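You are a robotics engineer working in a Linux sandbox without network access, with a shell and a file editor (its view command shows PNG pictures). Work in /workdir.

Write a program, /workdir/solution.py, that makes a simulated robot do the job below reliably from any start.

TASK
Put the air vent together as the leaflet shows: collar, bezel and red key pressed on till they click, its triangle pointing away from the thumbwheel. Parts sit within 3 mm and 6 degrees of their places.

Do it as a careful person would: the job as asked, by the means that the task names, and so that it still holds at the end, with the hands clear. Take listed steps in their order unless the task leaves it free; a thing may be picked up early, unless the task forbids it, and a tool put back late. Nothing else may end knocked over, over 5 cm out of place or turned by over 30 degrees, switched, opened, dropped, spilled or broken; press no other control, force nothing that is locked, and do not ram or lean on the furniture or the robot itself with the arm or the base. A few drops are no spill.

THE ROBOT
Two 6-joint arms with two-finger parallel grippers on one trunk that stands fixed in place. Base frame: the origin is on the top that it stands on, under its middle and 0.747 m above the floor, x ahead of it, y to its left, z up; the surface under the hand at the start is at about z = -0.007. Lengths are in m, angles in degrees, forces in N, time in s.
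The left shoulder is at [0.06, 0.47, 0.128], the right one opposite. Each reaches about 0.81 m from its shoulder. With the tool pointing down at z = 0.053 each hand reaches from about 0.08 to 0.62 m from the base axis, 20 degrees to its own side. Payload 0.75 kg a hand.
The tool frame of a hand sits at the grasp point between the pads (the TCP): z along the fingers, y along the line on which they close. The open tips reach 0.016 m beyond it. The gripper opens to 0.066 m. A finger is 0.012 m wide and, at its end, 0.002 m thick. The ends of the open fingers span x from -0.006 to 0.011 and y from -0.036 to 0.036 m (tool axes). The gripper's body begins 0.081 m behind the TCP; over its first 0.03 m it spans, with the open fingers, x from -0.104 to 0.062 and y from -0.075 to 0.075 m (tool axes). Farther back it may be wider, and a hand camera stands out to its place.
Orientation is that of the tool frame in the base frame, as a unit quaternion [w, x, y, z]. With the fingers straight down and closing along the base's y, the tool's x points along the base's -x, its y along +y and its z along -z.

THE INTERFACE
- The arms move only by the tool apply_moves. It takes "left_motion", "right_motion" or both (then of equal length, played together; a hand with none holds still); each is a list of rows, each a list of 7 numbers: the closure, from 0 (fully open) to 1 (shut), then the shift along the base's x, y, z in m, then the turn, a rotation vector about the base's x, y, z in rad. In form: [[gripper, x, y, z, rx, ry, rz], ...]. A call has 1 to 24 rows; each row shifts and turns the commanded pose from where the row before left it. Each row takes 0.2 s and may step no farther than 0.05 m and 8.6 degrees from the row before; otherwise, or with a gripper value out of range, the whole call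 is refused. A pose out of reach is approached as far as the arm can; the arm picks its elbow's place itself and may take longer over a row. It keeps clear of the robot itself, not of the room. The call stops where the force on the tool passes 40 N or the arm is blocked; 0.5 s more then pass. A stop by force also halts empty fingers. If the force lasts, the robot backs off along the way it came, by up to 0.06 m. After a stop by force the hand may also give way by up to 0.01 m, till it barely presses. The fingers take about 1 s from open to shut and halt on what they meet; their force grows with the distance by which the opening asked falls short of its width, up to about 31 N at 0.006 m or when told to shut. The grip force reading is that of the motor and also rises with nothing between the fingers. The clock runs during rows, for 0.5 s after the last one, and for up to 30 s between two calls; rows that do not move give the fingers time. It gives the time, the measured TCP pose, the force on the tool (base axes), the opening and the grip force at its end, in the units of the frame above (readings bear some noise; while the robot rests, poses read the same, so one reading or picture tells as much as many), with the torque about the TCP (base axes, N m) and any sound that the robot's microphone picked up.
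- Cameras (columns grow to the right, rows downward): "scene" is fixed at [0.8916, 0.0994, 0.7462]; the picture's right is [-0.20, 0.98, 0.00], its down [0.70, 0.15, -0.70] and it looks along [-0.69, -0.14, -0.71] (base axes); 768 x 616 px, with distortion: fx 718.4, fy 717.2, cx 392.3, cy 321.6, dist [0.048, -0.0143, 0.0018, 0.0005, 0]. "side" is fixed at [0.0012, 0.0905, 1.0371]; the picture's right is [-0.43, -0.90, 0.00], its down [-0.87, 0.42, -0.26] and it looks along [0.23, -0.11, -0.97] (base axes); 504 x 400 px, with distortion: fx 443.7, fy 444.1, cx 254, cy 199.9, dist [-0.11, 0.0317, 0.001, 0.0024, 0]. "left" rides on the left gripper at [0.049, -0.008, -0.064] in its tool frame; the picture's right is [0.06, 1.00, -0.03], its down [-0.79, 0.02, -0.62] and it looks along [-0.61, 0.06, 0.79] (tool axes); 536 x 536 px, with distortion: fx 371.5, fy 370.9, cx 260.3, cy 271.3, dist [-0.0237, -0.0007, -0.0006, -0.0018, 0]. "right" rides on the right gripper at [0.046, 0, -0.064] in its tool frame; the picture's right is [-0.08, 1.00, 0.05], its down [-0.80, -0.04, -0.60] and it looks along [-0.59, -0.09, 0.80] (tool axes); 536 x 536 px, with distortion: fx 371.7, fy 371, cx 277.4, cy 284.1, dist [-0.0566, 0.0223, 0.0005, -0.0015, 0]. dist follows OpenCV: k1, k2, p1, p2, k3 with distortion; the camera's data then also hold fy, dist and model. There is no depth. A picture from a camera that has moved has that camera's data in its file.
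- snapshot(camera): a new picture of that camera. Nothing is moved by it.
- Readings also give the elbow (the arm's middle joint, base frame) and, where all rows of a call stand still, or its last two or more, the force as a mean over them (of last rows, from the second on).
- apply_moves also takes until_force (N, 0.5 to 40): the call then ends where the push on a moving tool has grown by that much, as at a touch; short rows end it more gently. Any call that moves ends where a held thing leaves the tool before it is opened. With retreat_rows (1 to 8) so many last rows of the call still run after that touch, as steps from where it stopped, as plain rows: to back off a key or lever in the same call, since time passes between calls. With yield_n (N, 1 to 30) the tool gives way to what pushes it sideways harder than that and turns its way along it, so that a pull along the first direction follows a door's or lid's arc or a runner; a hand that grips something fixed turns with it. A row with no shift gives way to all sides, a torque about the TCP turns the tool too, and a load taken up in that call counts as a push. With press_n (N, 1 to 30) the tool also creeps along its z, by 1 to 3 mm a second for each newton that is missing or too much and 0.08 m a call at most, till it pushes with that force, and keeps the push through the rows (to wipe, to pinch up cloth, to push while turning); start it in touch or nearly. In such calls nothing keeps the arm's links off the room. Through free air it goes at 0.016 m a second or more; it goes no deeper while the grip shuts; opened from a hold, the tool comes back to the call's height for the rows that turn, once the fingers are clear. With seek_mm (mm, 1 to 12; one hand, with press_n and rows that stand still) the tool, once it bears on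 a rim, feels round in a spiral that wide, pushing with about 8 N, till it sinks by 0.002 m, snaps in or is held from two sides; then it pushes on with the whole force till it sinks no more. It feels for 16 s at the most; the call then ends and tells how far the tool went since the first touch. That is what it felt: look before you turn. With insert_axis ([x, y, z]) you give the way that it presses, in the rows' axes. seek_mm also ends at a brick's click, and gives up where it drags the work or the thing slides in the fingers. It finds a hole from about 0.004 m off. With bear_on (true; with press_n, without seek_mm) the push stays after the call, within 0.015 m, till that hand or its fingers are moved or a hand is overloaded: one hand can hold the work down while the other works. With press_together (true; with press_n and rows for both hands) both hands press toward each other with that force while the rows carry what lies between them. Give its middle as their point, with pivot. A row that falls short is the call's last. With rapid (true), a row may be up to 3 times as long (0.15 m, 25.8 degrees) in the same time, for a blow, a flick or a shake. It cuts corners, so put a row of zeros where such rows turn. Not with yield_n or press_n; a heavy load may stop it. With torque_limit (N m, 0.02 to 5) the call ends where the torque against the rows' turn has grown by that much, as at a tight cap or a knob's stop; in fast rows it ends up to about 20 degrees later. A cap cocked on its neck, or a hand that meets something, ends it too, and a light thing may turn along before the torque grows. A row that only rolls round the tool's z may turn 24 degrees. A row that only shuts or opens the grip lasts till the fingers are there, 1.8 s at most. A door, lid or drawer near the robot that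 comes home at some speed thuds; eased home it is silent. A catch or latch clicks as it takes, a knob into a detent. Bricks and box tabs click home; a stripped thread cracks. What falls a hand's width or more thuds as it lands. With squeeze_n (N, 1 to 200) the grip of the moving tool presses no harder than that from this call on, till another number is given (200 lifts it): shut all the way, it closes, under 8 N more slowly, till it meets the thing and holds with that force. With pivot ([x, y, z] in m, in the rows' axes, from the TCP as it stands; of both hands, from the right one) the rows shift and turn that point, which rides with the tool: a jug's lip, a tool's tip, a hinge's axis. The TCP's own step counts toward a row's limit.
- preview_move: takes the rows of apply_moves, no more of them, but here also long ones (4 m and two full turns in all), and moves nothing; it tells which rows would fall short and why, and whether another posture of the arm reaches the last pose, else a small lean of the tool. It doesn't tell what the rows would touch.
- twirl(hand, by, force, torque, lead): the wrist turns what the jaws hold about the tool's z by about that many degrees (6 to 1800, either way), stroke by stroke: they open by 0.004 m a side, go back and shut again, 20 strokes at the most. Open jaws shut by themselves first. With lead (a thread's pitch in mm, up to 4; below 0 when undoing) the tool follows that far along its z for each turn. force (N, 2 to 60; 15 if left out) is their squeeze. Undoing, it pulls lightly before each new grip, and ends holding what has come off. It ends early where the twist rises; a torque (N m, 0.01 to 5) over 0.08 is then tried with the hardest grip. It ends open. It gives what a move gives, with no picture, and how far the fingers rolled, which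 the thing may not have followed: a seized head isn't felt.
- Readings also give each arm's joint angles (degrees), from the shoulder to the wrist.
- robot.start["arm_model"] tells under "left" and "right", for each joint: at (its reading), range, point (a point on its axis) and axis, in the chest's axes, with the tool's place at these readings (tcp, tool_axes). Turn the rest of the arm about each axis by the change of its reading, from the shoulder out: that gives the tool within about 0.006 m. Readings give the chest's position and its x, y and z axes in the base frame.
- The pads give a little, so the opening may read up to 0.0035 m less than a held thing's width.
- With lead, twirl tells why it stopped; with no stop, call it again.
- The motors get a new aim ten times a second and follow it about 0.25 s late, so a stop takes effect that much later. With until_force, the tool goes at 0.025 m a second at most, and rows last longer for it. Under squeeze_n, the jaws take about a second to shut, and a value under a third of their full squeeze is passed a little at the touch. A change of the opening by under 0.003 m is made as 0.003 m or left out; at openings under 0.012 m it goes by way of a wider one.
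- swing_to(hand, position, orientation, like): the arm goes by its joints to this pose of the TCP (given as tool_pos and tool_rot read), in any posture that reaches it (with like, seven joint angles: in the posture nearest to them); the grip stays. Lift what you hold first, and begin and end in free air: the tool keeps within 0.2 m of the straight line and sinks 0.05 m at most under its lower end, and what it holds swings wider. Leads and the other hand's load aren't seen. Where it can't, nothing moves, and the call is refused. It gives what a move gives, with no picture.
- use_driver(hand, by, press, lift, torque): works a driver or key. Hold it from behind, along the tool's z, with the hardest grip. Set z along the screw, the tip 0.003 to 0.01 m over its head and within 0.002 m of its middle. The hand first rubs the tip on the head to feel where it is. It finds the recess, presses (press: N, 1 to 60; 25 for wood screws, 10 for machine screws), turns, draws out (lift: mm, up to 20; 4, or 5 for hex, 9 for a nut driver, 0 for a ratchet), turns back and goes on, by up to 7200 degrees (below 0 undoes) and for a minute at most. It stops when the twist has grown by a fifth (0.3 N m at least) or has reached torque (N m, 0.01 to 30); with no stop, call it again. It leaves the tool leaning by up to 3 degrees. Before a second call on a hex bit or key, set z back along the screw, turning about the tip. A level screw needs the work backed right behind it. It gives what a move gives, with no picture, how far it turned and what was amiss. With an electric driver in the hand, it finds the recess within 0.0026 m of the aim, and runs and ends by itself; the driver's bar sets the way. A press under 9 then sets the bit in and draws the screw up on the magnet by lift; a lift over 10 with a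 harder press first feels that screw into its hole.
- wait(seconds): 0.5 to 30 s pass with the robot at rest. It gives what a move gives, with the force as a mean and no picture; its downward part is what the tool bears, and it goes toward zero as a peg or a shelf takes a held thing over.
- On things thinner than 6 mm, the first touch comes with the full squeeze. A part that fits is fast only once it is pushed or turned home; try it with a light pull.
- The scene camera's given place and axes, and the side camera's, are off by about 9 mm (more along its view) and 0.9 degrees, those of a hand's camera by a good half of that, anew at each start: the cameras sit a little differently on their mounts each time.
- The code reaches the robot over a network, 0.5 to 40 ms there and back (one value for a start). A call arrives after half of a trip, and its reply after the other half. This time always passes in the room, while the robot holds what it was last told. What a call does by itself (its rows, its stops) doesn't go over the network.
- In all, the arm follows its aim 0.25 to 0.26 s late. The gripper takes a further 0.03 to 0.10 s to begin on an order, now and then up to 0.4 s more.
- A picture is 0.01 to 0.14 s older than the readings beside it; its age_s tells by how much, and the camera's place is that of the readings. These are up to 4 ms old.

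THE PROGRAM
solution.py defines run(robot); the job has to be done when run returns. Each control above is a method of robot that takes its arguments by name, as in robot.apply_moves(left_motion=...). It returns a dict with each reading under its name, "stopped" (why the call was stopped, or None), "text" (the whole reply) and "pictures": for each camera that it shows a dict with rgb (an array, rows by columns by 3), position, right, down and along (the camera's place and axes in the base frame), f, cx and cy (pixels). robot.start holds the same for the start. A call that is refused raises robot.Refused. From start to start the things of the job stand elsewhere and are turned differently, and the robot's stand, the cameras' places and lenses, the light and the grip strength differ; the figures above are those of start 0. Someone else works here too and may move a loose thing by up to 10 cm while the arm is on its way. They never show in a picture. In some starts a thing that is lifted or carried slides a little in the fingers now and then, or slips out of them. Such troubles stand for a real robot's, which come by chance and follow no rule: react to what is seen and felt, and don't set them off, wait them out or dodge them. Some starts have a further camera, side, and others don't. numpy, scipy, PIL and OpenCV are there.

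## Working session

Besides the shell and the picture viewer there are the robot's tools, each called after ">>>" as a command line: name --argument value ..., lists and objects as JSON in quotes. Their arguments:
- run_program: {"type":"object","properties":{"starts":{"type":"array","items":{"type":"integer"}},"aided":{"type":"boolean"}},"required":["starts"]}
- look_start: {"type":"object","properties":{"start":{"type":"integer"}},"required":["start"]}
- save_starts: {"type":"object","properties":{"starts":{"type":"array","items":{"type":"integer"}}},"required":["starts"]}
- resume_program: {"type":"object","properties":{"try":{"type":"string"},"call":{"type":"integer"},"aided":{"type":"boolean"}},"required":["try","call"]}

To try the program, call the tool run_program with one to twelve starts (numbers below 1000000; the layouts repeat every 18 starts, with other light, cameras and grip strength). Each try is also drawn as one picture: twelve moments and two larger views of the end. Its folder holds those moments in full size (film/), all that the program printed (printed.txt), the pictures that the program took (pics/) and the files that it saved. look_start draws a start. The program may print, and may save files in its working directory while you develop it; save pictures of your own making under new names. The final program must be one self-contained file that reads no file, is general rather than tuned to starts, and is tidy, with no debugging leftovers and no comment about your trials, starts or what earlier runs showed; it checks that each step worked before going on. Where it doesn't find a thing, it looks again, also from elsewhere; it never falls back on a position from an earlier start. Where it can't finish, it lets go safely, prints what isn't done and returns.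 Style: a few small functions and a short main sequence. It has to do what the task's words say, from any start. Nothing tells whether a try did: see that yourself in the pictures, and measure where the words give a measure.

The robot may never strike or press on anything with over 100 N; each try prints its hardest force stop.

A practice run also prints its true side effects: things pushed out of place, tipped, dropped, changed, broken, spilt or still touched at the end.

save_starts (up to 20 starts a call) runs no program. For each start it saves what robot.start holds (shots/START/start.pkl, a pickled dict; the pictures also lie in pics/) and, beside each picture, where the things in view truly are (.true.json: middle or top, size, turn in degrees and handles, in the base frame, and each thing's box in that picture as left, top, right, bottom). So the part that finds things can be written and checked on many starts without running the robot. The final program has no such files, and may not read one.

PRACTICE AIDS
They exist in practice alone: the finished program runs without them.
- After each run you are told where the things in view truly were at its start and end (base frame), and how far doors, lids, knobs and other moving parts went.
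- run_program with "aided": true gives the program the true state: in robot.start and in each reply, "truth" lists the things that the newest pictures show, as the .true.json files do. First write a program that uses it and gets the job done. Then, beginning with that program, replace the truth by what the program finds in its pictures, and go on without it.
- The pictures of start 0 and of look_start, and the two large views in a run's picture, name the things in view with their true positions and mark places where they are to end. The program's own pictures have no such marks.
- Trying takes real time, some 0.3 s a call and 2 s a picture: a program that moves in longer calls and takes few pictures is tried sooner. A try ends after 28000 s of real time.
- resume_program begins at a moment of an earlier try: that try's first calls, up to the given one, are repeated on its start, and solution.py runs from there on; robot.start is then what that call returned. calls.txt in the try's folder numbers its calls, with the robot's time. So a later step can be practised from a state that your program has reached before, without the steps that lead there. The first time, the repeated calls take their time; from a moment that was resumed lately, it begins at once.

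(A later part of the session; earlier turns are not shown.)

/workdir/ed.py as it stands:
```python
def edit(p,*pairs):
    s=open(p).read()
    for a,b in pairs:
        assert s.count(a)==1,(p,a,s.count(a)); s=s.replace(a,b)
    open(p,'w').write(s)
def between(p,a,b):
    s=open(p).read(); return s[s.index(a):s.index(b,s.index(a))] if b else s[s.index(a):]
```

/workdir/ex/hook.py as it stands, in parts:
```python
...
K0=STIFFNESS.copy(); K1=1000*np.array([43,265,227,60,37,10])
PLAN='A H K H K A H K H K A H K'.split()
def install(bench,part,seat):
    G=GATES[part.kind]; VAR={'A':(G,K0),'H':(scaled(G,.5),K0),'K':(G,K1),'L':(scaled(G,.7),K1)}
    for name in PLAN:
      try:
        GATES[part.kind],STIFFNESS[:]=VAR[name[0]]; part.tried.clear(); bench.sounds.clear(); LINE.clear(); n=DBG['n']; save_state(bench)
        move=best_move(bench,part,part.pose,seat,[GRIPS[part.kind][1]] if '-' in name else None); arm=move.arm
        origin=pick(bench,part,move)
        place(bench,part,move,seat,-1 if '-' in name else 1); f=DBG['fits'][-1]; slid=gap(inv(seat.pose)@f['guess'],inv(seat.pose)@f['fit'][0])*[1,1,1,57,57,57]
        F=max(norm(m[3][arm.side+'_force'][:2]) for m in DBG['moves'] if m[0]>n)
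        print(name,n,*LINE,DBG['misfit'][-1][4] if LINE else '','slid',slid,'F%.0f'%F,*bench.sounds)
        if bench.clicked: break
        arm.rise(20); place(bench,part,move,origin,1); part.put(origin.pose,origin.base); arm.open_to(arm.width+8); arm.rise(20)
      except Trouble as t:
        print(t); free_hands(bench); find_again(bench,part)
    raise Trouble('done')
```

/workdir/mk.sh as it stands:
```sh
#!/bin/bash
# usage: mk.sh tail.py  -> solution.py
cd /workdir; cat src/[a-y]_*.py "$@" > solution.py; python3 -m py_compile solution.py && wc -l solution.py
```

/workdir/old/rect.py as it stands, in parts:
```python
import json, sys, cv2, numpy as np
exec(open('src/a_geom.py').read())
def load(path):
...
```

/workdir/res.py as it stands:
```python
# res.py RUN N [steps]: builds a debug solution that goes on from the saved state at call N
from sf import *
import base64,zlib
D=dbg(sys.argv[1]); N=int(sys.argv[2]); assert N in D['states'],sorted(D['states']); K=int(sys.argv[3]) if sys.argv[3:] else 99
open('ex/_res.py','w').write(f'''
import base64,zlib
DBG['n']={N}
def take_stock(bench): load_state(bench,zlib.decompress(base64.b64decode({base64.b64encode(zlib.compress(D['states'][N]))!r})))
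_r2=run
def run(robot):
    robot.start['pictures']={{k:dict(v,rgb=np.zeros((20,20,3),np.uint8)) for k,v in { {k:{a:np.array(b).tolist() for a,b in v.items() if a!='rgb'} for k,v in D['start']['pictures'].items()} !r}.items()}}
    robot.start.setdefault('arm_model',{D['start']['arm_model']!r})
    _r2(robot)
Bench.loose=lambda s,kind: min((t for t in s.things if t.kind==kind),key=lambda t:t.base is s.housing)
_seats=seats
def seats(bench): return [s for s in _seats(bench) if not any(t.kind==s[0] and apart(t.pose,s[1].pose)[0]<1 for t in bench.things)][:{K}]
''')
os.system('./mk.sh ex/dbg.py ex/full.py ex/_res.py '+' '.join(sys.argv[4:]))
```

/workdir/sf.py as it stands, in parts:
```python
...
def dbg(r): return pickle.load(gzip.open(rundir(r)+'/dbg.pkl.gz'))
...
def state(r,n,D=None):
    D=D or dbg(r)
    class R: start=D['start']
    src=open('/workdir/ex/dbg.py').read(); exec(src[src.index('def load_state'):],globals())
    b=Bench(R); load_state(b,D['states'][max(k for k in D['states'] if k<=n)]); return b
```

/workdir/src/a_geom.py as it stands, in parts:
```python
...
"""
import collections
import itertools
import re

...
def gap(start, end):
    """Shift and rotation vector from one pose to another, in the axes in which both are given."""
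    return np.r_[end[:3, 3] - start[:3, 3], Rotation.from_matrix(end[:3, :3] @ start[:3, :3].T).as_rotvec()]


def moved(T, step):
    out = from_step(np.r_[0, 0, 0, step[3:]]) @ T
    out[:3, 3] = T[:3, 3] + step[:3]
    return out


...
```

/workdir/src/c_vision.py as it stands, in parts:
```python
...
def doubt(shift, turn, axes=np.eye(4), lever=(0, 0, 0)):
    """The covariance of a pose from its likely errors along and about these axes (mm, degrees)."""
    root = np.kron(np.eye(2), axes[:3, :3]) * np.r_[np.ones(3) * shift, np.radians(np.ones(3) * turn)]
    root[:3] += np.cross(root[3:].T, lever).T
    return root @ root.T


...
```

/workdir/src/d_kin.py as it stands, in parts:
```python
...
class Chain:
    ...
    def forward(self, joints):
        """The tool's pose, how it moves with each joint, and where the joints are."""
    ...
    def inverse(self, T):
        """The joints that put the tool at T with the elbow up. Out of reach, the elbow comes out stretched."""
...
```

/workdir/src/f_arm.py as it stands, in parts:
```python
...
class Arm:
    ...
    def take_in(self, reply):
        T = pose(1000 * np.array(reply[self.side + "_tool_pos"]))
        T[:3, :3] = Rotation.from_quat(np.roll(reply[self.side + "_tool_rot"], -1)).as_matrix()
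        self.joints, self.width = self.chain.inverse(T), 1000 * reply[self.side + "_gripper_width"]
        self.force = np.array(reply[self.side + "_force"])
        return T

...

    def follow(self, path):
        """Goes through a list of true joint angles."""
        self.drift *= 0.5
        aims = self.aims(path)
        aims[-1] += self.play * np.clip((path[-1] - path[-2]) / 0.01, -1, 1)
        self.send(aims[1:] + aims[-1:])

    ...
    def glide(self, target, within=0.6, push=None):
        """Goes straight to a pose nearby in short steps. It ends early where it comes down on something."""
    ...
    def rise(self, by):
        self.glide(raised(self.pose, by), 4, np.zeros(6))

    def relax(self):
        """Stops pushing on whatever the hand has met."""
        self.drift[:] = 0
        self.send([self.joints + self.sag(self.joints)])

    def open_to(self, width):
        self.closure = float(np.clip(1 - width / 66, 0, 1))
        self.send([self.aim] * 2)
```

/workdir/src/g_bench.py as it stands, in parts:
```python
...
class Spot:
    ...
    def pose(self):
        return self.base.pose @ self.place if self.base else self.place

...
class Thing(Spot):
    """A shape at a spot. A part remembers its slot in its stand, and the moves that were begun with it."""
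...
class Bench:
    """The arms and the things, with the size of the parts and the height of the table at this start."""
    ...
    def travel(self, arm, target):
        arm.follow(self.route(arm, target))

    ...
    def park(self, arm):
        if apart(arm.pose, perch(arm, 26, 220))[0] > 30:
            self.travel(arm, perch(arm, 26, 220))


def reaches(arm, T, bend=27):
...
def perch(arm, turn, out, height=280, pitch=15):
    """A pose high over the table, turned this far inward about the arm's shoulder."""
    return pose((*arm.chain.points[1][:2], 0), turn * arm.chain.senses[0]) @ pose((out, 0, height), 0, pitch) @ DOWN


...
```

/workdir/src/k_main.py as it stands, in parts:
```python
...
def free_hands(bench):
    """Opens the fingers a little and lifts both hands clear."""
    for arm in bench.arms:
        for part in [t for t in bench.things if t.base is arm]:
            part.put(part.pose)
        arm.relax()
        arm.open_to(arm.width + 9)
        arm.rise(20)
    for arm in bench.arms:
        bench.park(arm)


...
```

```bash
cd /workdir && cat sf.py ex/dbg.py ex/full.py; python3 - <<'E'
import sys
sys.argv=['x']
from sf import *
D=dbg('041_start375')
print(sorted(D['states']))
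for n,_,k,o in D['moves']:
    if 1253<=n<=1270:
        for s in ('left','right'):
            if s+'_motion' in k:
                r=np.array(k[s+'_motion'])
                print(n,s,len(r),np.round(r[:,1:].sum(0)*[1000,1000,1000,57.3,57.3,57.3],1),r[-1,0].round(2),o[s+'_tool_pos'],o[s+'_joint angles'] if s+'_joint angles' in o else '',o.get('stopped'))
E
```

```text
# usage: sf.py RUN [fit indices]  -> lists fits or draws them to v/f.png
from dev import *
import gzip
def rundir(r): return sorted(glob.glob(f'/workdir/runs/{r}*'))[0] if not os.path.isdir(f'/workdir/runs/{r}') else f'/workdir/runs/{r}'
def dbg(r): return pickle.load(gzip.open(rundir(r)+'/dbg.pkl.gz'))
def picfile(r,n):
    calls=[int(l.split()[0]) for l in open(rundir(r)+'/calls.txt') if 'snapshot' in l]
    fs=sorted(glob.glob(f'{rundir(r)}/pics/*.png'),key=lambda f:int(os.path.basename(f).split('_')[0]))
    return fs[len(fs)-len(calls)+calls.index(n)]
def views_of(r,f):
    out=[]
    for n,P,m in f['views']:
        v=View(load(picfile(r,n))); v.pose=P; v.mask=np.unpackbits(m)[:v.mask.size].reshape(v.mask.shape); out.append(v)
    return out
if __name__=='__main__':
    r=sys.argv[1]; D=dbg(r)
    if len(sys.argv)==2:
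        for i,f in enumerate(D['fits']): print(i,f['n'],[v[0] for v in f['views']],f['kind'],'%.2f %d'%f['fit'][1:],gap(f['guess'],f['fit'][0])*[1,1,1,57,57,57])
    else:
        ims=[]
        for i in map(int,sys.argv[2:]):
            f=D['fits'][i]
            for v in views_of(r,f):
                ims.append(draw(v,[(Shape(f['shape']),f['fit'][0],Shape(f['others']) if f['others'] else None)],z=float(os.environ.get('Z',1.5)),text=f"{i} {f['kind']} {f['fit'][1]:.2f}",crop=bool(os.environ.get('CROP'))))
        mont(ims,'v/f.png',int(os.environ.get('C',2)))
def state(r,n,D=None):
    D=D or dbg(r)
    class R: start=D['start']
    src=open('/workdir/ex/dbg.py').read(); exec(src[src.index('def load_state'):],globals())
    b=Bench(R); load_state(b,D['states'][max(k for k in D['states'] if k<=n)]); return b


# ---- debugging
import pickle, time, sys
np.set_printoptions(precision=1,suppress=True,linewidth=200)
DBG=dict(fits=[],moves=[],nudges={},states={},n=0,truth={})
class Spy:
    def __init__(s,r): s.r=r; s.start=r.start; s.Refused=r.Refused; DBG['start']=r.start
    def __getattr__(s,name):
        def call(**k):
            o=getattr(s.r,name)(**k); DBG['n']+=1
            t=o.get('truth') or []
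            if t: DBG['truth'][DBG['n']]=t['things'] if isinstance(t,dict) else t
            if name=='apply_moves': DBG['moves'].append((DBG['n'],name,k,{a:b for a,b in o.items() if a not in('pictures','truth')}))
            return o
        return call
_pic=Bench.picture
def picture(self,cam):
    v=_pic(self,cam); v.n=DBG['n']; return v
Bench.picture=picture
_nudge=Arm.nudge
def nudge(self,target,push=None):
    T0=self.pose; _nudge(self,target,push); DBG['nudges'][DBG['n']]=(T0,target,self.pose,self.drift.copy())
Arm.nudge=nudge
_fit=fit
def fit(views,shape,guess,spread,others=None,count=2):
    f=_fit(views,shape,guess,spread,others,count)
    if sys._getframe(1).f_code.co_name!='search':
        DBG['fits'].append(dict(n=DBG['n'],views=[(getattr(v,'n',0),v.pose.copy(),np.packbits(v.mask)) for v in views],shape=shape.boxes,guess=guess,spread=spread,others=others.boxes if others else None,fit=tuple(f),kind=getattr(sys._getframe(1).f_locals.get('thing'),'kind','')))
    return f
fit_=fit
def dump(): 
    import gzip; pickle.dump(DBG,gzip.open('dbg.pkl.gz','wb',1))
def true_near(kind,T):
    t=DBG['truth'][max(DBG['truth'])] if DBG['truth'] else []
    t=[x for x in t if kind.split()[-1] in x['name'] and 'stand' not in x['name']]
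    if t:
        x=min(t,key=lambda x:norm(1000*np.array(x['centre'])-T[:3,3])); return x['centre'],x['yaw'],x['tilt']
def save_state(b):
    r=b.robot
    for o in [b]+b.arms: o.robot=None
    idx=lambda t: None if t is None else ('arm',b.arms.index(t)) if t in b.arms else ('thing',b.things.index(t))
    DBG['states'][DBG['n']]=pickle.dumps(dict(arms=[{k:v for k,v in a.__dict__.items() if k not in('robot','chain','sounds')} for a in b.arms],things=[({k:v for k,v in t.__dict__.items() if k not in('base','shape','tried','slot')}|dict(tried=[(m.cost,b.arms.index(m.arm),m.tool,m.width,m.turn,(m.spot.place,idx(m.spot.base))) for m in t.tried],slot=t.slot and (t.slot.place,idx(t.slot.base))),t.shape.boxes,idx(t.base)) for t in b.things],bench={k:v for k,v in b.__dict__.items() if k not in('robot','arms','things','housing','sounds')}))
    for o in [b]+b.arms: o.robot=r
def load_state(b,blob):
    S=pickle.loads(blob); b.__dict__.update(S['bench']); b.things=[Thing(d['kind'],1) for d,_,_ in S['things']]; b.housing=b.things[0]
    for a,d in zip(b.arms,S['arms']): a.__dict__.update(d)
    for t,(d,boxes,i) in zip(b.things,S['things']): t.__dict__.update(d); t.shape=Shape(boxes); sp=lambda s: s and Spot(s[0],s[1] and b.things[s[1][1]]); t.slot=sp(d.get('slot')); t.tried=[Move(m[0],b.arms[m[1]],*m[2:5],sp(m[5]) if m[5:] else None) for m in d.get('tried',[])]; t.base=i and (b.arms if i[0]=='arm' else b.things)[i[1]]

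_tipped=tipped
def tipped(bench,slat):
    save_state(bench); t=_tipped(bench,slat)
    if t: print('TIPPED',DBG['n'])
    return t
_misfit=misfit
def misfit(part,spot):
    m=_misfit(part,spot); who=sys._getframe(1).f_code.co_name
    DBG.setdefault('misfit',[]).append((DBG['n'],who,part.kind,m,to_step(inv(spot.pose)@part.pose)*[1,1,1,57,57,57],DBG['fits'][-1]['fit'][1]))
    LINE.append('%s%.1f'%(who[0],m)); return m
LINE=[]
_install=install
def install(bench,part,seat):
    save_state(bench); n=DBG['n']; LINE.clear()
    try: _install(bench,part,seat)
    finally: print(part.kind,n,*LINE,*bench.sounds)
_press=press
def press(bench,part):
    save_state(bench); n=DBG['n']
    try: _press(bench,part)
    finally: LINE.append('F%.0f'%max(m[3][s+'_force'][2] for m in DBG['moves'] if m[0]>n for s in ('left','right')))
_carry=carry
def carry(bench,part,move):
    save_state(bench); LINE.append('%s:%.1f'%(move.arm.side[0].upper() if move.arm else '-',move.cost))
    try: return _carry(bench,part,move)
    except Trouble: LINE.append('!%d'%DBG['n']); save_state(bench); raise
_run=run
def run(robot):
    t0=time.time()
    try: _run(Spy(robot))
    finally: dump(); print(DBG['n'],round(time.time()-t0),'s',__import__('resource').getrusage(0).ru_maxrss//1000,'MB')
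[717, 795, 864, 939, 1007, 1077, 1162, 1233, 1282, 1394, 1503, 1615, 1728]
1253 right 1 [ 5.2  1.6  9.2  0.1 -1.   0.1] 1.0 [0.4472, -0.2847, 0.0303] [26.8, 22.7, 0.0, 97.7, -3.0, 59.7, -75.6] None
1254 right 1 [-3.  -1.6  2.5 -0.2  0.4  0. ] 1.0 [0.4475, -0.2849, 0.036] [26.8, 21.9, 0.0, 97.7, -3.1, 60.0, -75.6] None
1255 right 19 [-188.6  210.5   66.9    2.3    6.7   -1.9] 1.0 [0.4457, -0.286, 0.1276] [26.8, 15.9, 0.0, 88.2, -2.9, 76.8, -76.0] stopped in row 6 (right hand): the held thing left the tool; the commanded pose is now the measured one
1256 left 1 [ 0.6 -1.4 -5.2  0.6  0.5  0.2] 0.0 [0.2639, 0.3752, 0.2779] [28.1, -15.8, 0.0, 98.4, -3.9, 111.5, 1.4] None
1257 left 2 [0. 0. 0. 0. 0. 0.] 0.0 [0.2639, 0.3752, 0.2778] [28.1, -15.8, 0.0, 98.5, -3.9, 111.5, 1.4] None
1258 left 1 [ 0.3 -0.2  4.4  0.1 -0.2  0.1] 0.0 [0.2634, 0.3755, 0.2784] [28.2, -15.6, 0.0, 98.2, -3.9, 111.9, 1.4] None
1259 left 1 [ 2.3 -1.4  3.8  0.3  0.4  0.1] 0.0 [0.2655, 0.3745, 0.2832] [28.2, -14.8, 0.0, 96.7, -4.0, 113.1, 1.4] None
1260 left 1 [-4.4  1.7 12.2 -1.  -1.6  0. ] 0.0 [0.2634, 0.3742, 0.2914] [28.5, -15.5, 0.0, 95.6, -4.0, 113.9, 1.7] None
1261 right 1 [ 2.2  1.1  6.1  0.5 -0.9  0. ] 1.0 [0.4461, -0.2861, 0.1282] [26.8, 15.9, 0.0, 88.1, -3.0, 76.8, -76.0] None
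1262 right 2 [0. 0. 0. 0. 0. 0.] 0.86 [0.4466, -0.2861, 0.1286] [26.8, 15.9, 0.0, 88.0, -3.0, 76.8, -75.9] None
1263 right 1 [ 1.8  0.3 13.5  0.4 -1.1 -0.1] 0.86 [0.4484, -0.2853, 0.137] [26.8, 15.4, 0.0, 87.1, -3.1, 77.5, -76.0] None
1264 right 1 [-2.2 -1.1 -5.5 -0.6  1.1  0.2] 0.86 [0.4479, -0.2864, 0.1371] [26.8, 15.4, 0.0, 87.1, -3.3, 77.8, -76.0] None
1265 right 1 [ 1.5  1.3  8.8  0.3 -0.  -0.5] 0.86 [0.4474, -0.2858, 0.1433] [26.8, 15.4, 0.0, 85.9, -3.0, 79.4, -75.9] None
1266 right 13 [-189.   -91.7  131.4  -13.     4.9  -77.2] 0.86 [0.2646, -0.3761, 0.2861] [27.9, -15.4, 0.0, 96.5, -4.0, 113.2, 0.8] None
1267 left 10 [-209.2 -164.7  -19.9    1.1    1.1  -66.5] 0.0 [0.0561, 0.2108, 0.279] [93.7, -9.0, 0.0, 91.8, -4.0, 111.9, 0.9] None
1269 left 4 [101.8   9.1   0.9  -0.2  -0.1  22.3] 0.0 [0.1553, 0.2198, 0.2752] [71.9, -7.6, 0.0, 90.9, -4.0, 111.2, 1.3] None
```

```bash
cd /workdir && cat > t_k2.py <<'E'
from sf import *
r=sys.argv[1]; D=dbg(r); a,e=int(sys.argv[2]),int(sys.argv[3]); side=sys.argv[4]; b=state(r,a,D); a=max(k for k in D['states'] if k<=a)
f=lambda v:' '.join('%6.2f'%x for x in v)
arm=[x for x in b.arms if x.side==side][0]; A=arm.chain.forward(arm.aim)[0]
for n,_,k,o in D['moves']:
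    if a<n<=e and side+'_motion' in k:
        for row in k[side+'_motion']: A=moved(A,np.array(row[1:])*[1000,1000,1000,1,1,1])
        T=arm.take_in(o); J=arm.chain.forward(arm.joints)[1]
        if o['stopped']: A=T; print('STOP')
        tau=J.T@np.r_[arm.force,1000*np.array(o[arm.side+'_wrist_torque'])]/1000
        d=np.degrees(arm.chain.inverse(A)-arm.joints)
        print(n,len(k[side+'_motion']),f(d),'|',f(gap(T,A)*[1,1,1,57,57,57]),'|',f(tau), o['time_s'])
E
python3 t_k2.py 041_start375 1233 1310 right
```

```text
1235 10   0.60   0.27  -0.52  -0.21  -0.35   0.92 |   1.72   5.14   0.65   0.12  -0.66  -0.24 |   0.21  -1.71  -1.37   0.18   0.05   0.02 1268.7
1237 10   0.41   0.54  -0.94  -0.14  -0.12   0.74 |   3.60   4.75   0.37   0.14  -0.55  -0.25 |  -0.14  -1.90  -1.65  -0.04  -0.09   0.06 1271.5
1239 1   0.45   0.43  -0.73  -0.17  -0.46   1.00 |   3.60   4.97   0.16   0.23  -0.77  -0.45 |   0.13  -1.41  -1.15  -0.02   0.05   0.01 1272.3
1240 1   0.75   0.34  -0.69  -0.44  -0.71   1.18 |   3.67   6.66   0.66   0.16  -1.15  -0.18 |   0.14  -1.24  -0.61   0.12   0.31   0.02 1273.1
1241 1   0.71   0.42  -0.74  -0.27  -0.40   1.07 |   2.74   6.46   0.29   0.15  -0.78  -0.21 |  -0.15  -1.68  -1.34  -0.02   0.01   0.02 1273.8
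1242 1   0.72  -0.43  -0.57  -0.10  -0.30   1.09 |   2.45   6.97   5.93   0.55  -1.23  -0.30 |  -0.35  -0.48  -0.66  -0.28  -0.48  -0.05 1274.5
1243 1   0.45   0.50  -0.54  -0.34  -0.51   1.01 |   2.79   4.13  -1.21   0.02  -0.65  -0.36 |   0.09  -1.50  -1.20  -0.08   0.03  -0.01 1275.2
1244 1   0.43   0.49  -0.84  -0.44  -0.38   1.15 |   4.28   4.39   0.22   0.04  -0.86  -0.47 |  -0.16  -1.12   0.09   0.02   0.76   0.02 1275.9
1245 1   0.48   0.33  -0.35  -0.32  -0.62   0.92 |   2.21   4.15  -0.85   0.08  -0.72  -0.24 |   0.35  -1.67  -1.15   0.16  -0.06  -0.00 1276.7
1246 1   0.70   0.43  -0.54  -0.47  -0.60   0.88 |   2.47   5.70  -0.78   0.00  -0.83   0.11 |  -0.09  -1.56  -1.28  -0.06   0.01   0.02 1277.4
1247 1   0.52  -0.46  -0.79  -0.18  -0.53   0.66 |   5.38   6.63   7.07   0.71  -1.66  -0.01 |  -0.23   0.50  -0.37  -0.06  -0.23   0.01 1278.1
1248 1   0.27  -0.31  -0.90  -0.37  -0.06   0.96 |   5.43   3.80   6.41   0.33  -1.30  -0.49 |   0.40   0.81   1.42   0.13   0.50  -0.01 1278.8
1249 1   0.42  -0.27  -0.78  -0.41  -0.15   0.98 |   4.49   4.52   5.58   0.28  -1.25  -0.33 |   0.23   0.35   1.06   0.24   0.37   0.02 1279.5
1250 2   0.41  -0.32  -0.63  -0.43  -0.51   0.90 |   4.89   4.62   5.28   0.38  -1.48  -0.23 |   0.06   0.60   2.82  -0.07   1.44  -0.06 1280.7
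1251 1   0.41  -1.50  -0.79  -0.15  -0.38   0.95 |   6.70   6.49  14.97   1.14  -2.44  -0.44 |  -0.36   2.86   1.21   0.01  -0.56   0.04 1281.4
1252 1   0.41  -1.23  -0.33  -0.28  -0.08   0.89 |   3.01   4.10  10.77   0.56  -1.60  -0.33 |   0.33   0.80  -3.38  -0.03  -2.82  -0.04 1282.1
1253 1   0.44  -1.32  -0.82  -0.65  -0.42   0.99 |   7.06   5.21  13.89   0.71  -2.55  -0.21 |  -0.26   3.00   1.15  -0.04  -0.66   0.03 1282.8
1254 1   0.44  -1.08  -0.53  -0.56  -0.05   0.92 |   3.81   3.80  10.72   0.36  -1.72  -0.20 |  -0.31   0.72  -3.43  -0.10  -2.89   0.02 1283.6
STOP
1255 19   0.00   0.00   0.00   0.00   0.00   0.00 |   0.00   0.00   0.00   0.00   0.00   0.00 |   0.33  -0.22   0.45   0.03   0.37  -0.03 1285.7
1261 1  -0.01  -0.50  -0.34   0.11  -0.16   0.13 |   1.78   1.21   5.46   0.55  -0.85  -0.16 |  -0.19   1.23   1.95   0.05   0.93  -0.02 1290.2
1262 2  -0.01  -0.47  -0.31   0.16  -0.08  -0.04 |   1.28   1.21   5.06   0.53  -0.69   0.00 |  -0.30   1.83   2.11   0.02   0.69  -0.01 1291.4
1263 1  -0.02  -0.99  -0.53   0.06   0.21   0.18 |   1.28   0.71  10.17   0.65  -1.15  -0.23 |   0.29   1.90   0.48   0.11  -0.84  -0.00 1292.1
1264 1   0.06  -0.37  -0.36   0.12   0.46   0.04 |  -0.38   0.72   4.62   0.22  -0.19  -0.03 |  -0.03   1.16  -0.04   0.11  -0.83   0.02 1292.8
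1265 1  -0.02  -0.43  -0.78   0.20   0.35   0.09 |   1.66   1.38   7.20   0.56  -0.68  -0.16 |   0.04   2.19   1.70  -0.03  -0.07  -0.03 1293.5
1266 13  -0.38  -0.92   1.59   1.11  -0.78   0.68 |  -4.53  -0.06  -4.18   0.89   0.30  -0.82 |   0.33   0.33  -2.46   0.17  -1.83  -0.10 1296.8
1275 11  -0.39  -0.22   1.29   1.09  -1.48   0.18 |  -1.72   0.85  -6.07   0.35   1.04  -0.32 |  -0.40  -0.25   2.17  -0.25   0.93   0.02 1306.5
1277 5  -0.44   0.07   0.79   1.30  -1.06   0.28 |  -1.45   2.18  -4.90   0.58   1.07  -0.46 |  -0.03  -0.20   0.75  -0.09   0.86   0.04 1308.1
1279 5  -0.64  -1.25   1.56   1.20  -1.33   0.14 |  -2.72  -1.74  -2.60   1.51   0.21  -0.52 |   0.61   0.26  -2.74   0.24  -1.40   0.02 1309.7
1281 5  -0.74  -1.02   1.53   1.28  -1.20  -0.11 |  -3.00  -0.32  -3.93   1.44  -0.00  -0.37 |  -0.04   0.15  -2.04  -0.23  -0.99   0.07 1311.3
1283 24  -0.13  -1.06   2.00   0.51  -3.26  -0.33 |   2.48   0.45  -1.92   0.83  -2.08  -1.02 |   0.80   0.23   3.01  -0.31   2.35  -0.01 1324.9
1284 5  -0.10  -0.46   2.20   0.79  -3.06  -0.92 |  -0.05  -0.02  -6.78   0.57  -1.31  -0.63 |  -0.32  -2.11  -1.54   0.13   0.14   0.00 1326.4
1286 10   0.06  -0.01   1.22   1.02  -2.39  -1.12 |   1.10   1.50  -4.70   0.57  -1.25  -0.29 |  -0.22  -1.38  -0.48  -0.05   0.25  -0.04 1329.3
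1288 1  -0.06  -0.26   1.09   0.71  -2.65  -0.98 |   3.44   0.24  -2.68   0.42  -1.88  -0.46 |   0.27   0.25   3.05  -0.36   1.72   0.05 1330.1
1289 1   0.01  -0.66   1.86   1.20  -3.24  -1.26 |   1.39   0.93  -2.67   0.70  -2.07  -0.61 |  -0.52  -1.76  -2.39   0.19  -0.70  -0.03 1330.8
1290 1   0.04  -0.48   2.03   1.44  -2.95  -1.11 |  -1.11   1.17  -4.45   0.73  -1.37  -0.80 |  -0.46  -1.94  -1.87   0.14  -0.27  -0.04 1331.5
1291 1  -0.04  -0.79   1.68   1.39  -2.72  -1.18 |   0.93   0.88  -0.58   0.79  -1.82  -0.75 |   0.08  -0.72  -2.12   0.31  -0.83  -0.06 1332.2
1292 1  -0.01  -0.84   1.77   1.28  -2.90  -1.08 |   0.94   0.63  -0.81   0.67  -1.93  -0.81 |   0.33  -0.21  -1.52   0.25  -0.65  -0.06 1333.0
1293 1  -0.00  -0.86   1.78   1.10  -2.88  -0.83 |   0.85   0.25  -0.86   0.54  -1.86  -0.93 |   0.02  -0.73  -1.36   0.13  -0.53  -0.07 1333.7
1294 1   0.04  -0.85   1.76   0.78  -2.82  -0.99 |   0.60  -0.28  -1.16   0.29  -1.94  -0.54 |  -0.23  -1.02  -2.12   0.44  -0.68   0.06 1334.4
1295 1   0.07  -0.87   1.85   1.35  -2.88  -1.42 |   0.25   1.29  -0.83   0.73  -1.98  -0.45 |  -0.21   0.19  -0.03   0.04  -0.25   0.05 1335.1
1296 1  -0.02  -0.83   1.76   1.17  -2.75  -1.15 |   0.55   0.31  -0.88   0.58  -1.84  -0.66 |  -0.15  -1.16  -2.45   0.28  -0.97  -0.07 1335.9
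1297 1   0.03  -0.35   1.69   1.22  -2.58  -1.39 |  -0.60   0.65  -4.04   0.53  -1.38  -0.37 |   0.07  -1.11  -0.50   0.01   0.08  -0.08 1336.6
1298 1   0.04  -0.48   2.03   1.22  -3.28  -1.42 |  -0.09   0.03  -4.71   0.41  -1.83  -0.61 |  -0.05  -1.51  -0.74   0.10   0.33  -0.03 1337.3
1299 1   0.05  -0.44   1.92   1.27  -2.97  -1.04 |  -0.64   0.33  -4.33   0.44  -1.47  -0.86 |   0.03  -1.41  -1.24   0.19   0.01  -0.05 1338.0
1300 1   0.22  -0.24   2.02   1.49  -3.02  -1.35 |  -2.02   1.68  -6.02   0.51  -1.29  -0.56 |  -0.42  -1.85  -1.58   0.35  -0.08   0.05 1338.8
1301 1   0.00  -1.03   1.74   1.51  -2.84  -1.27 |   1.34   0.95   1.16   0.77  -2.13  -0.81 |  -0.70  -0.56  -2.61   0.28  -1.26  -0.01 1339.7
1302 1   0.05  -1.03   0.99   1.29  -2.44  -1.44 |   4.47   2.04   4.34   0.84  -2.59  -0.31 |   0.26   2.19   2.22  -0.25   0.36   0.06 1340.4
1303 1   0.02  -1.03   0.98   1.82  -2.39  -1.79 |   4.51   3.21   4.91   1.25  -2.59  -0.31 |  -0.03   1.38   1.62  -0.19   0.39   0.09 1341.1
1304 1   0.03  -1.03   0.98   1.90  -2.40  -1.90 |   4.55   3.45   5.00   1.30  -2.62  -0.26 |   0.36   2.01   2.26  -0.21   0.56   0.07 1341.8
1305 1   0.03  -1.03   0.98   1.90  -2.40  -1.90 |   4.55   3.45   5.00   1.30  -2.62  -0.26 |  -0.01   2.13   2.03  -0.37   0.34   0.05 1342.6
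1306 2   0.07  -1.01   0.94   1.59  -2.34  -1.65 |   4.35   2.95   4.70   1.06  -2.55  -0.25 |  -0.36  -0.16  -0.75  -0.14  -0.25  -0.06 1343.7
1307 1  -0.03  -1.48   0.76   1.26  -2.29  -1.17 |   6.25   2.13   8.64   1.03  -3.00  -0.55 |  -0.49   3.03   1.39  -0.44  -0.63   0.03 1344.4
1308 1   0.09  -0.95   1.24   1.18  -2.69  -1.12 |   3.40   1.82   2.36   0.71  -2.40  -0.58 |   0.20   1.58   2.21  -0.33   0.56   0.02 1345.1
1309 1   0.02  -1.71   1.21   0.82  -2.71  -0.82 |   5.01   0.78   7.79   0.64  -3.13  -0.71 |  -0.36   2.01  -0.82  -0.05  -1.21  -0.02 1346.0
1310 1   0.03  -1.87   1.15   0.70  -2.22  -0.83 |   3.83   0.81   9.21   0.64  -2.92  -0.44 |  -0.19   2.03  -0.46   0.03  -1.38   0.05 1346.7
```

```bash
cd /workdir && python3 t_k2.py 041_start375 717 1800 right | awk '$2>=9 || /STOP/' | cut -c1-100; grep -n -i "stopp" runs/041_start375/calls.txt | head
```

```text
719 24  -0.10   0.21  -0.10  -0.02  -0.83   0.12 |   3.32   0.90  -1.13   0.34  -0.64  -0.18 |   0.4
721 10   0.19   0.38  -1.06  -0.07  -0.03   0.47 |   4.37   3.87   2.01   0.30  -0.66  -0.24 |   0.1
737 19  -0.18   0.52  -0.72   0.22  -0.35  -0.23 |   2.76   3.74  -0.41   0.60  -0.08  -0.03 |   0.7
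772 20   0.20   0.80  -1.21  -0.04  -0.17   0.19 |   4.99   4.49  -0.45   0.27  -0.53   0.04 |   0.0
797 10   0.05   0.25  -1.08   0.17   0.11   0.25 |   3.69   3.17   3.47   0.49  -0.55  -0.25 |   0.4
799 11   0.25   0.56  -1.04  -0.05   0.04   0.58 |   3.66   4.04   0.55   0.18  -0.43  -0.30 |   0.2
816 19   0.07   0.64  -1.44   0.03   0.33  -0.05 |   2.11   5.22   2.23   0.43  -0.20   0.14 |  -0.4
844 20   0.27   0.42  -0.74  -0.03  -0.29   0.38 |   3.25   4.09   0.32   0.30  -0.56  -0.08 |   0.1
866 11   0.33   0.74  -1.42  -0.11   0.29   0.45 |   4.04   4.66   1.48   0.11  -0.41  -0.11 |  -0.1
868 11   0.37   0.35  -1.21  -0.13   0.29   0.85 |   3.81   4.78   2.98   0.18  -0.59  -0.43 |   0.3
887 19  -0.05   0.72  -0.95  -0.09  -0.41   0.21 |   3.41   4.74  -0.90   0.50  -0.39  -0.26 |   0.1
913 20   0.41   0.51  -1.24  -0.07  -0.12   0.56 |   4.86   5.97   1.97   0.39  -0.79  -0.11 |  -0.2
941 10   0.53   0.31  -0.68  -0.14  -0.17   0.65 |   1.75   5.06   1.04   0.15  -0.56  -0.07 |  -0.1
943 11   0.31   0.50  -1.24  -0.04   0.27   0.37 |   3.97   4.62   2.01   0.19  -0.45  -0.05 |  -0.2
958 19  -0.01   0.44  -1.52   0.04   0.46   0.35 |   2.59   4.95   4.17   0.54  -0.26  -0.34 |   0.2
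985 22   0.52   0.13  -0.95  -0.02   0.17   0.37 |   2.62   5.75   3.52   0.31  -0.59   0.14 |  -0.1
1009 10   0.42   0.61  -0.79  -0.40  -0.52   0.50 |   4.08   4.29  -0.60   0.01  -0.81   0.05 |  -0.
1011 10   0.41   0.60  -0.76  -0.19  -0.28   0.71 |   3.02   4.43  -0.90   0.08  -0.50  -0.19 |   0.
1027 20  -0.30   0.54  -1.26   0.11   0.10  -0.28 |   4.42   4.03   2.12   0.61  -0.20  -0.05 |  -0.
1055 22   0.17   0.53  -0.62   0.04  -0.62   0.08 |   3.91   3.62  -1.04   0.37  -0.61   0.10 |  -0.
1079 11   0.46   0.33  -0.67   0.09  -0.25   0.38 |   1.99   5.30   0.90   0.36  -0.50   0.07 |  -0.
1081 11   0.24   0.78  -0.73  -0.24  -0.54   0.56 |   4.12   3.38  -2.37   0.06  -0.56  -0.18 |  -0.
1100 19   0.08   0.34  -0.53  -0.17  -0.38   0.25 |   1.77   3.29  -0.06   0.40  -0.41  -0.15 |   0.
1140 22   0.30   0.53  -1.02  -0.19  -0.17   0.35 |   4.53   4.29   0.83   0.18  -0.66   0.05 |  -0.
1164 10   0.33   0.14  -0.38  -0.32  -0.37   0.78 |   2.23   2.72   0.90   0.02  -0.71  -0.34 |  -0.
1166 11   0.49   0.54  -0.58   0.00  -0.64   0.48 |   2.75   5.57  -1.33   0.33  -0.61   0.04 |  -0.
1182 20   0.31   0.95  -1.88  -0.07   0.41   0.35 |   1.58   7.50   2.02   0.41  -0.30   0.01 |   0.
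1211 22   0.28   0.31  -0.52  -0.38  -0.34   0.90 |   3.07   2.68   0.23   0.01  -0.66  -0.42 |   0.
1235 10   0.60   0.27  -0.52  -0.21  -0.35   0.92 |   1.72   5.14   0.65   0.12  -0.66  -0.24 |   0.
1237 10   0.41   0.54  -0.94  -0.14  -0.12   0.74 |   3.60   4.75   0.37   0.14  -0.55  -0.25 |  -0.
STOP
1255 19   0.00   0.00   0.00   0.00   0.00   0.00 |   0.00   0.00   0.00   0.00   0.00   0.00 |   0.
1266 13  -0.38  -0.92   1.59   1.11  -0.78   0.68 |  -4.53  -0.06  -4.18   0.89   0.30  -0.82 |   0.
1275 11  -0.39  -0.22   1.29   1.09  -1.48   0.18 |  -1.72   0.85  -6.07   0.35   1.04  -0.32 |  -0.
1283 24  -0.13  -1.06   2.00   0.51  -3.26  -0.33 |   2.48   0.45  -1.92   0.83  -2.08  -1.02 |   0.
1286 10   0.06  -0.01   1.22   1.02  -2.39  -1.12 |   1.10   1.50  -4.70   0.57  -1.25  -0.29 |  -0.
1311 22   0.43  -0.63   2.37   0.59  -3.30  -0.34 |  -2.43   0.03  -6.28   0.98  -0.91  -0.85 |  -0.
1363 22  -0.04  -0.91   2.38   1.09  -2.84  -1.35 |  -2.66  -0.51  -3.33   0.50  -1.49  -0.41 |  -0.
1396 11  -0.06  -0.59   2.14   0.84  -2.63  -1.29 |  -1.34   0.35  -5.48   0.64  -1.22  -0.10 |   0.
1398 10   0.11  -0.46   2.13   1.10  -2.69  -1.17 |  -2.66   1.12  -5.64   0.55  -1.08  -0.34 |  -0.
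1419 21   0.42  -0.60   2.22   0.54  -3.09  -0.68 |  -2.33   0.08  -5.82   0.98  -1.01  -0.46 |  -0.
1470 21   0.07  -0.18   1.62   0.99  -2.75  -0.62 |   0.13   1.00  -5.41   0.45  -1.20  -0.85 |  -0.
1505 11  -0.07  -0.93   2.30   0.88  -2.98  -1.13 |  -0.78   0.52  -3.74   0.77  -1.65  -0.38 |  -0.
1507 10  -0.06  -0.43   1.96   1.19  -2.63  -1.18 |  -1.45   0.56  -4.99   0.68  -1.15  -0.50 |  -0.
1532 21   0.50  -0.69   2.09   0.51  -3.07  -0.30 |  -2.39   0.76  -4.50   1.04  -1.01  -0.72 |   0.
1583 21   0.01  -0.70   2.27   1.27  -2.94  -1.20 |  -2.01   1.11  -4.43   0.75  -1.40  -0.57 |  -0.
1617 11  -0.09  -0.80   1.79   0.92  -2.34  -0.88 |  -0.48   0.96  -2.09   0.83  -1.34  -0.41 |  -0.
1619 11  -0.03  -0.80   2.82   1.22  -3.29  -1.63 |  -3.58   0.17  -6.26   0.66  -1.46  -0.28 |  -0.
1644 21   0.68  -0.18   1.69   0.59  -3.08  -0.16 |  -2.52   3.16  -5.96   0.99  -0.83  -0.69 |  -0.
1696 21   0.18  -0.38   1.95   1.37  -2.98  -0.95 |  -0.99   2.73  -5.13   0.78  -1.34  -0.70 |  -0.
1730 11   0.07  -1.26   2.71   0.90  -2.81  -0.70 |  -3.60   1.34  -3.31   0.75  -1.28  -0.57 |   0.
1732 10   0.04  -0.44   2.09   1.20  -3.04  -1.39 |  -0.96   1.46  -5.63   0.70  -1.51  -0.32 |   0.
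1752 21   0.80  -0.73   1.84   0.38  -3.14   0.02 |  -3.12   2.75  -2.97   1.18  -1.21  -0.69 |  -0.
```

```bash
cd /workdir && cat > ex/sync.py <<'E'

np.set_printoptions(precision=1,suppress=True,linewidth=200)
def swing(arm):
    T=arm.chain.forward(arm.aim)[0]; before=arm.pose
    r=arm.robot.swing_to(hand=arm.side,position=list(T[:3,3]/1000),orientation=list(np.roll(Rotation.from_matrix(T[:3,:3]).as_quat(),1)))
    arm.take_in(r); print('swing',arm.side,gap(before,arm.pose)*[1,1,1,57,57,57],r['time_s'],r['text'][:120].replace('\n',' '))
def tour(bench,arm,name):
    E=[]
    for k in range(2):
      for T in [perch(arm,26,220),perch(arm,40,420,120,0),perch(arm,10,330,150,0),perch(arm,50,380,100,0)@pose(yaw=80)]:
        bench.travel(arm,T); E.append(gap(T,arm.pose)*[1,1,1,57,57,57])
    print(name,arm.side,np.mean(E,0),np.std(E,0))
    bench.park(arm)
def run(robot):
    bench=Bench(robot); bench.things=[Thing('housing',1,pose((700,0,0)))]
    for arm in bench.arms: bench.park(arm)
    for arm in bench.arms:
        tour(bench,arm,'start')
        swing(arm); tour(bench,arm,'swung')
        bench.travel(arm,perch(arm,40,420,120,0))
        for k in range(15):
            arm.glide(perch(arm,40,420,100,0)); arm.glide(perch(arm,40,420,120,0))
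        tour(bench,arm,'nudged')
        swing(arm); tour(bench,arm,'swung')
E
./mk.sh ex/sync.py
```

```text
1436 solution.py
```

>>> run_program --starts '[375]' --aided true

```text
start 375: the program ran to its end; ended at 523 s after 410 calls; force stops 0; side effects: none; picture: runs/042_start375/film.png
truly, at the start (base frame, m): short vane middle [0.047, 0.269, 0.017], turned -168.0 degrees; short vane middle [0.054, 0.237, 0.017], turned -168.0 degrees; short vane middle [0.061, 0.204, 0.017], turned -168.0 degrees; short vane middle [0.068, 0.172, 0.017], turned -168.0 degrees; short vane middle [0.075, 0.139, 0.017], turned -168.0 degrees; long slat middle [0.201, -0.32, 0.017], turned 102.0 degrees; tabbed slat middle [0.231, -0.314, 0.02], turned 102.0 degrees; long slat middle [0.17, -0.327, 0.017], turned 102.0 degrees; long slat middle [0.262, -0.307, 0.017], turned 102.0 degrees; thumbwheel middle [0.378, 0.022, 0.012], turned 114.0 degrees; vent collar middle [0.325, 0.272, 0.013], turned -19.0 degrees; vent bezel middle [0.41, -0.255, 0.004], turned -79.0 degrees; hazard key middle [0.142, -0.212, 0.001], turned -78.0 degrees; wheel stand middle [0.345, -0.056, 0.009], turned -75.0 degrees; vent housing middle [0.211, -0.066, 0.021], turned -79.0 degrees; leaflet middle [0.539, -0.022, 0.127], turned -79.0 degrees
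truly, at the end (base frame, m): short vane middle [0.047, 0.269, 0.017], turned -168.0 degrees; short vane middle [0.054, 0.237, 0.017], turned -168.0 degrees; short vane middle [0.061, 0.204, 0.017], turned -168.0 degrees; short vane middle [0.068, 0.172, 0.017], turned -168.0 degrees; short vane middle [0.075, 0.139, 0.017], turned -168.0 degrees; long slat middle [0.201, -0.32, 0.017], turned 102.0 degrees; tabbed slat middle [0.231, -0.314, 0.02], turned 102.0 degrees; long slat middle [0.17, -0.327, 0.017], turned 102.0 degrees; long slat middle [0.262, -0.307, 0.017], turned 102.0 degrees; thumbwheel middle [0.378, 0.022, 0.012], turned 114.0 degrees; vent collar middle [0.325, 0.272, 0.013], turned -19.0 degrees; vent bezel middle [0.41, -0.255, 0.004], turned -79.0 degrees; hazard key middle [0.142, -0.212, 0.001], turned -78.0 degrees; slat stand middle [0.216, -0.317, 0.009], turned -78.0 degrees; vent housing middle [0.211, -0.066, 0.021], turned -79.0 degrees; vane stand middle [0.061, 0.204, 0.009], turned 12.0 degrees
start left [ 0.2  0.7 -2.9  0.2  0.3  0.1] [1.2 1.  2.1 0.1 0.2 0.1]
swing left [ 0.   0.  -0.   0.1 -0.   0.4] 46.8 time_s: 46.8 left_tool_pos: [0.257, 0.3752, 0.2799] left_tool_rot: [-0.13, 0.22, 0.966, 0.03] left_force: [4.0, -0.7, 1.
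swung left [ 0.3  0.7 -2.9  0.1  0.2  0.2] [1.1 1.1 1.7 0.1 0.3 0.1]
nudged left [-1.2 -0.8 -2.6  0.2  0.2  0.1] [1.1 1.  1.8 0.2 0.3 0.2]
swing left [-0.2  1.2 -0.1  0.1  0.2  0.1] 244.2 time_s: 244.2 left_tool_pos: [0.2572, 0.3736, 0.2786] left_tool_rot: [-0.13, 0.221, 0.966, 0.03] left_force: [3.8, -1.7,
swung left [ 0.5  0.3 -2.9  0.2  0.2  0.1] [0.8 0.9 2.  0.  0.2 0.1]
start right [-0.4 -1.  -2.   0.   0.2 -0.1] [0.9 0.8 2.4 0.2 0.2 0.1]
swing right [-0.5 -1.1 -1.  -0.1  0.2 -0. ] 313.9 time_s: 313.9 left_tool_pos: [0.2569, 0.374, 0.2774] left_tool_rot: [-0.129, 0.223, 0.966, 0.031] left_force: [5.9, -3.7
swung right [ 1.2  1.  -3.7 -0.1  0.2 -0.1] [0.7 0.8 2.1 0.2 0.3 0.1]
nudged right [ 0.9 -0.3 -2.4 -0.1  0.2 -0.1] [1.6 1.5 1.8 0.2 0.3 0.1]
swing right [-3.  -1.7 -0.8 -0.   0.1  0.1] 494.0 time_s: 494.0 left_tool_pos: [0.2568, 0.3741, 0.2773] left_tool_rot: [-0.129, 0.222, 0.966, 0.031] left_force: [6.4, -3.
swung right [ 0.8 -0.1 -3.6 -0.2  0.3 -0. ] [0.9 0.7 2.3 0.2 0.3 0.2]
```

```bash
cd /workdir && cp -r src old/src_040 && head -30 src/a_geom.py && python3 - <<'E'
from ed import edit
edit('src/f_arm.py',
('''        self.force = np.array(reply[self.side + "_force"])
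''','''        self.force, self.posture = np.array(reply[self.side + "_force"]), list(reply[self.side + "_joint angles"])
'''),
('''    def follow(self, path):''','''    def restate_aim(self):
        """Gives the robot the aim outright, in free air. Rows only shift it, and a stop leaves it in doubt."""
        T = self.chain.forward(self.aim)[0]
        position, turn = (T[:3, 3] / 1000).tolist(), np.roll(Rotation.from_matrix(T[:3, :3]).as_quat(), 1).tolist()
        with contextlib.suppress(self.robot.Refused):
            self.take_in(self.robot.swing_to(hand=self.side, position=position, orientation=turn, like=self.posture))

    def follow(self, path):'''))
edit('src/g_bench.py',
('''            self.travel(arm, perch(arm, 26, 220))
''','''            self.travel(arm, perch(arm, 26, 220))
            arm.restate_aim()
'''))
edit('src/a_geom.py',('import collections\n','import collections\nimport contextlib\n'))
E
grep -n "park" src/*.py
```

```text
"""Puts the air vent together: vanes, collar, slats, thumbwheel, bezel, red key.

Every thing is a model made of boxes whose edges are fitted to the pictures. The hands are steered by what their own
cameras see, since the arms' readings are too rough for the fits. Lengths are in mm, poses are 4 x 4 matrices.
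"""
import collections
import itertools
import re

import cv2
import numpy as np
from numpy.linalg import inv, norm
from scipy.optimize import least_squares
from scipy.spatial.transform import Rotation


# ---------------------------------------------------------------- poses

def pose(at=(0, 0, 0), yaw=0.0, pitch=0.0, roll=0.0):
    T = np.eye(4)
    T[:3, :3] = Rotation.from_euler("ZYX", [yaw, pitch, roll], degrees=True).as_matrix()
    T[:3, 3] = at
    return T


def from_step(step):
    """The pose for a shift and a rotation vector (rad)."""
    T = np.eye(4)
    T[:3, :3] = Rotation.from_rotvec(step[3:]).as_matrix()
    T[:3, 3] = step[:3]
src/g_bench.py:125:    def park(self, arm):
src/h_find.py:23:        bench.park(bench.other(arm))
src/h_find.py:40:        bench.park(arm)
src/h_find.py:81:        bench.park(bench.other(arm))
src/j_handle.py:32:    bench.park(bench.other(arm))
src/j_handle.py:153:    bench.park(bench.other(arm))
src/j_handle.py:185:        bench.park(arm)
src/k_main.py:14:        bench.park(arm)
```

```bash
cd /workdir && python3 - <<'E'
from ed import edit
edit('src/k_main.py',
('''        arm.relax()
        arm.open_to(arm.width + 9)
        arm.rise(20)
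    for arm in bench.arms:
        bench.park(arm)
''','''        with contextlib.suppress(Trouble):
            arm.relax()
            arm.open_to(arm.width + 9)
            arm.rise(20)
    for arm in bench.arms:
        with contextlib.suppress(Trouble):
            bench.park(arm)
'''))
edit('ex/hook.py',("PLAN='A H K H K A H K H K A H K'","PLAN='H H H H- H H- H H'"),("    for name in PLAN:","    for arm in bench.arms: bench.park(arm)\n    for name in PLAN:"))
E
python3 res.py 041_start375 1282 1 ex/hook.py
```

```text
1535 solution.py
```

>>> resume_program --try "041_start375" --call 1282 --aided true

```text
start 375: the program ran to its end; ended at 1762 s after 533 calls; force stops 0; side effects: none; picture: runs/043_start375/film.png
truly, at the start (base frame, m): short vane middle [0.047, 0.269, 0.017], turned -168.0 degrees; short vane middle [0.054, 0.237, 0.017], turned -168.0 degrees; short vane middle [0.061, 0.204, 0.017], turned -168.0 degrees; short vane middle [0.068, 0.172, 0.017], turned -168.0 degrees; short vane middle [0.075, 0.139, 0.017], turned -168.0 degrees; long slat middle [0.201, -0.32, 0.017], turned 102.0 degrees; tabbed slat middle [0.231, -0.314, 0.02], turned 102.0 degrees; long slat middle [0.17, -0.327, 0.017], turned 102.0 degrees; long slat middle [0.262, -0.307, 0.017], turned 102.0 degrees; thumbwheel middle [0.378, 0.022, 0.012], turned 114.0 degrees; vent collar middle [0.325, 0.272, 0.013], turned -19.0 degrees; vent bezel middle [0.41, -0.255, 0.004], turned -79.0 degrees; hazard key middle [0.142, -0.212, 0.001], turned -78.0 degrees; wheel stand middle [0.345, -0.056, 0.009], turned -75.0 degrees; vent housing middle [0.211, -0.066, 0.021], turned -79.0 degrees; leaflet middle [0.539, -0.022, 0.127],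 turned -79.0 degrees
truly, at the end (base frame, m): short vane middle [0.198, 0.005, 0.033], turned 11.0 degrees; short vane middle [0.204, -0.022, 0.033], turned -169.0 degrees; short vane middle [0.209, -0.048, 0.033], turned -169.0 degrees; short vane middle [0.214, -0.075, 0.033], turned -169.0 degrees; short vane middle [0.219, -0.101, 0.033], turned 11.0 degrees; long slat middle [0.181, -0.053, 0.066], turned 101.0 degrees; tabbed slat middle [0.199, -0.05, 0.069], turned -79.0 degrees; long slat middle [0.235, -0.043, 0.066], turned -79.0 degrees; long slat middle [0.217, -0.047, 0.066], turned -79.0 degrees; thumbwheel middle [0.211, -0.144, 0.069], turned 101.0 degrees; vent collar middle [0.211, -0.065, 0.054], turned -79.0 degrees; vent bezel middle [0.433, -0.243, 0.004], turned -81.0 degrees; hazard key middle [0.142, -0.212, 0.001], turned -78.0 degrees; slat stand middle [0.216, -0.317, 0.009], turned -79.0 degrees; vent housing middle [0.211, -0.065, 0.021], turned -79.0 degrees; detailing brush middle [0.512, 0.437, 0.005], turned -96.0 degrees
the right arm did not get there (out of reach)
H 1316 p6.0 [ 0.  -0.3  3.4  2.1 -0.6 -0.2] slid [ 0.2  0.2  2.4  2.  -0.6 -0.2] F18
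H 1386 p7.9 [-1.  -0.2  4.4  3.6  0.6 -0.2] slid [ 0.   0.1  1.7  3.6  0.1 -0.1] F18
H- 1459 p2.5 [-0.3  0.6  0.2  0.7  1.1 -0. ] slid [-0.3  0.1 -0.6  0.6  1.2  0.1] F18
H 1521 p4.4 [-0.1 -0.4  3.   0.9 -0.5 -0.2] slid [ 0.6  0.3  2.4  1.1 -0.7 -0.2] F18
H- 1589 p2.0 [0.2 0.6 0.4 0.7 0.7 0.1] slid [-0.3 -0.3 -0.3  0.8  0.7  0. ] F15
H 1661 p6.2 [-0.3 -0.5  4.1  1.8 -0.6 -0.4] slid [ 0.8  0.   2.9  1.7 -1.1 -0.3] F18
H 1728 p6.5 [ 1.7 -0.1  3.1  2.6  1.  -0.2] slid [ 1.9  0.   0.8  2.5  0.8 -0.1] F20
Stopped: done. Not done: bezel.
1815 678 s 182 MB
```

```bash
cd /workdir && ./mk.sh >/dev/null; python3 - <<'E'
import sys
sys.argv=['x']
from sf import *
D=dbg('043_start375')
print(sorted(D['states']))
for n,_,k,o in D['moves']:
    if 'out of reach' in o['text']: print(n,k.keys(),[l for l in o['text'].split('\n') if 'reach' in l], o['right_tool_pos'],o['right_joint angles'])
E
grep -n swing runs/043_start375/calls.txt | cut -c1-80; python3 t_k2.py 043_start375 1316 1460 right | awk '$2>=9 || /STOP/' | cut -c1-100
```

```text
[1282, 1316, 1386, 1459, 1521, 1589, 1661, 1728]
1283 dict_keys(['right_motion']) ['right hand out of reach, approached as far as the arm can: row 1 (row 1: the arm is stretched; short by 0.012 m and 4.0 degrees)'] [0.5982, -0.3252, 0.5708] [14.1, 24.7, 0.0, 12.9, 2.9, 64.8, -99.2]
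1300:1300 1267.0 s swing_to
1388:1388 1357.4 s swing_to
1461:1461 1425.4 s swing_to
1523:1523 1485.8 s swing_to
1591:1591 1549.9 s swing_to
1663:1663 1617.3 s swing_to
1730:1730 1681.1 s swing_to
1813:1813 1756.9 s swing_to
1815:1815 1761.6 s swing_to
1317 13   0.03   0.16  -0.26   0.18  -0.39  -0.30 |   1.75   2.14   0.16   0.40  -0.30   0.29 |  -0.
1319 11  -0.03  -0.50   0.07   0.09  -0.02  -0.17 |   0.21   0.24   3.10   0.31  -0.32   0.09 |  -0.
1337 20  -0.13  -0.31   0.03   0.25  -0.03  -0.26 |   0.05   0.04   2.09   0.39   0.12   0.05 |   0.
1366 22  -0.04   0.03  -0.57   0.22   0.20  -0.61 |   2.14   1.81   2.24   0.36  -0.16   0.44 |  -0.
1389 12   0.21  -0.23  -0.02  -0.04  -0.06   0.06 |  -0.36   1.32   1.74   0.14  -0.29   0.16 |  -0.
1391 11   0.16  -0.27  -0.02   0.21   0.05  -0.01 |  -0.67   1.62   1.92   0.28  -0.10   0.06 |  -0.
1404 20  -0.03  -0.18   0.23   0.13  -0.56  -0.26 |   0.10   0.81   0.11   0.53  -0.07   0.15 |  -0.
1439 22   0.10   0.29  -0.85   0.17   0.05  -0.39 |   3.29   3.49   1.62   0.40  -0.33   0.39 |  -0.
```

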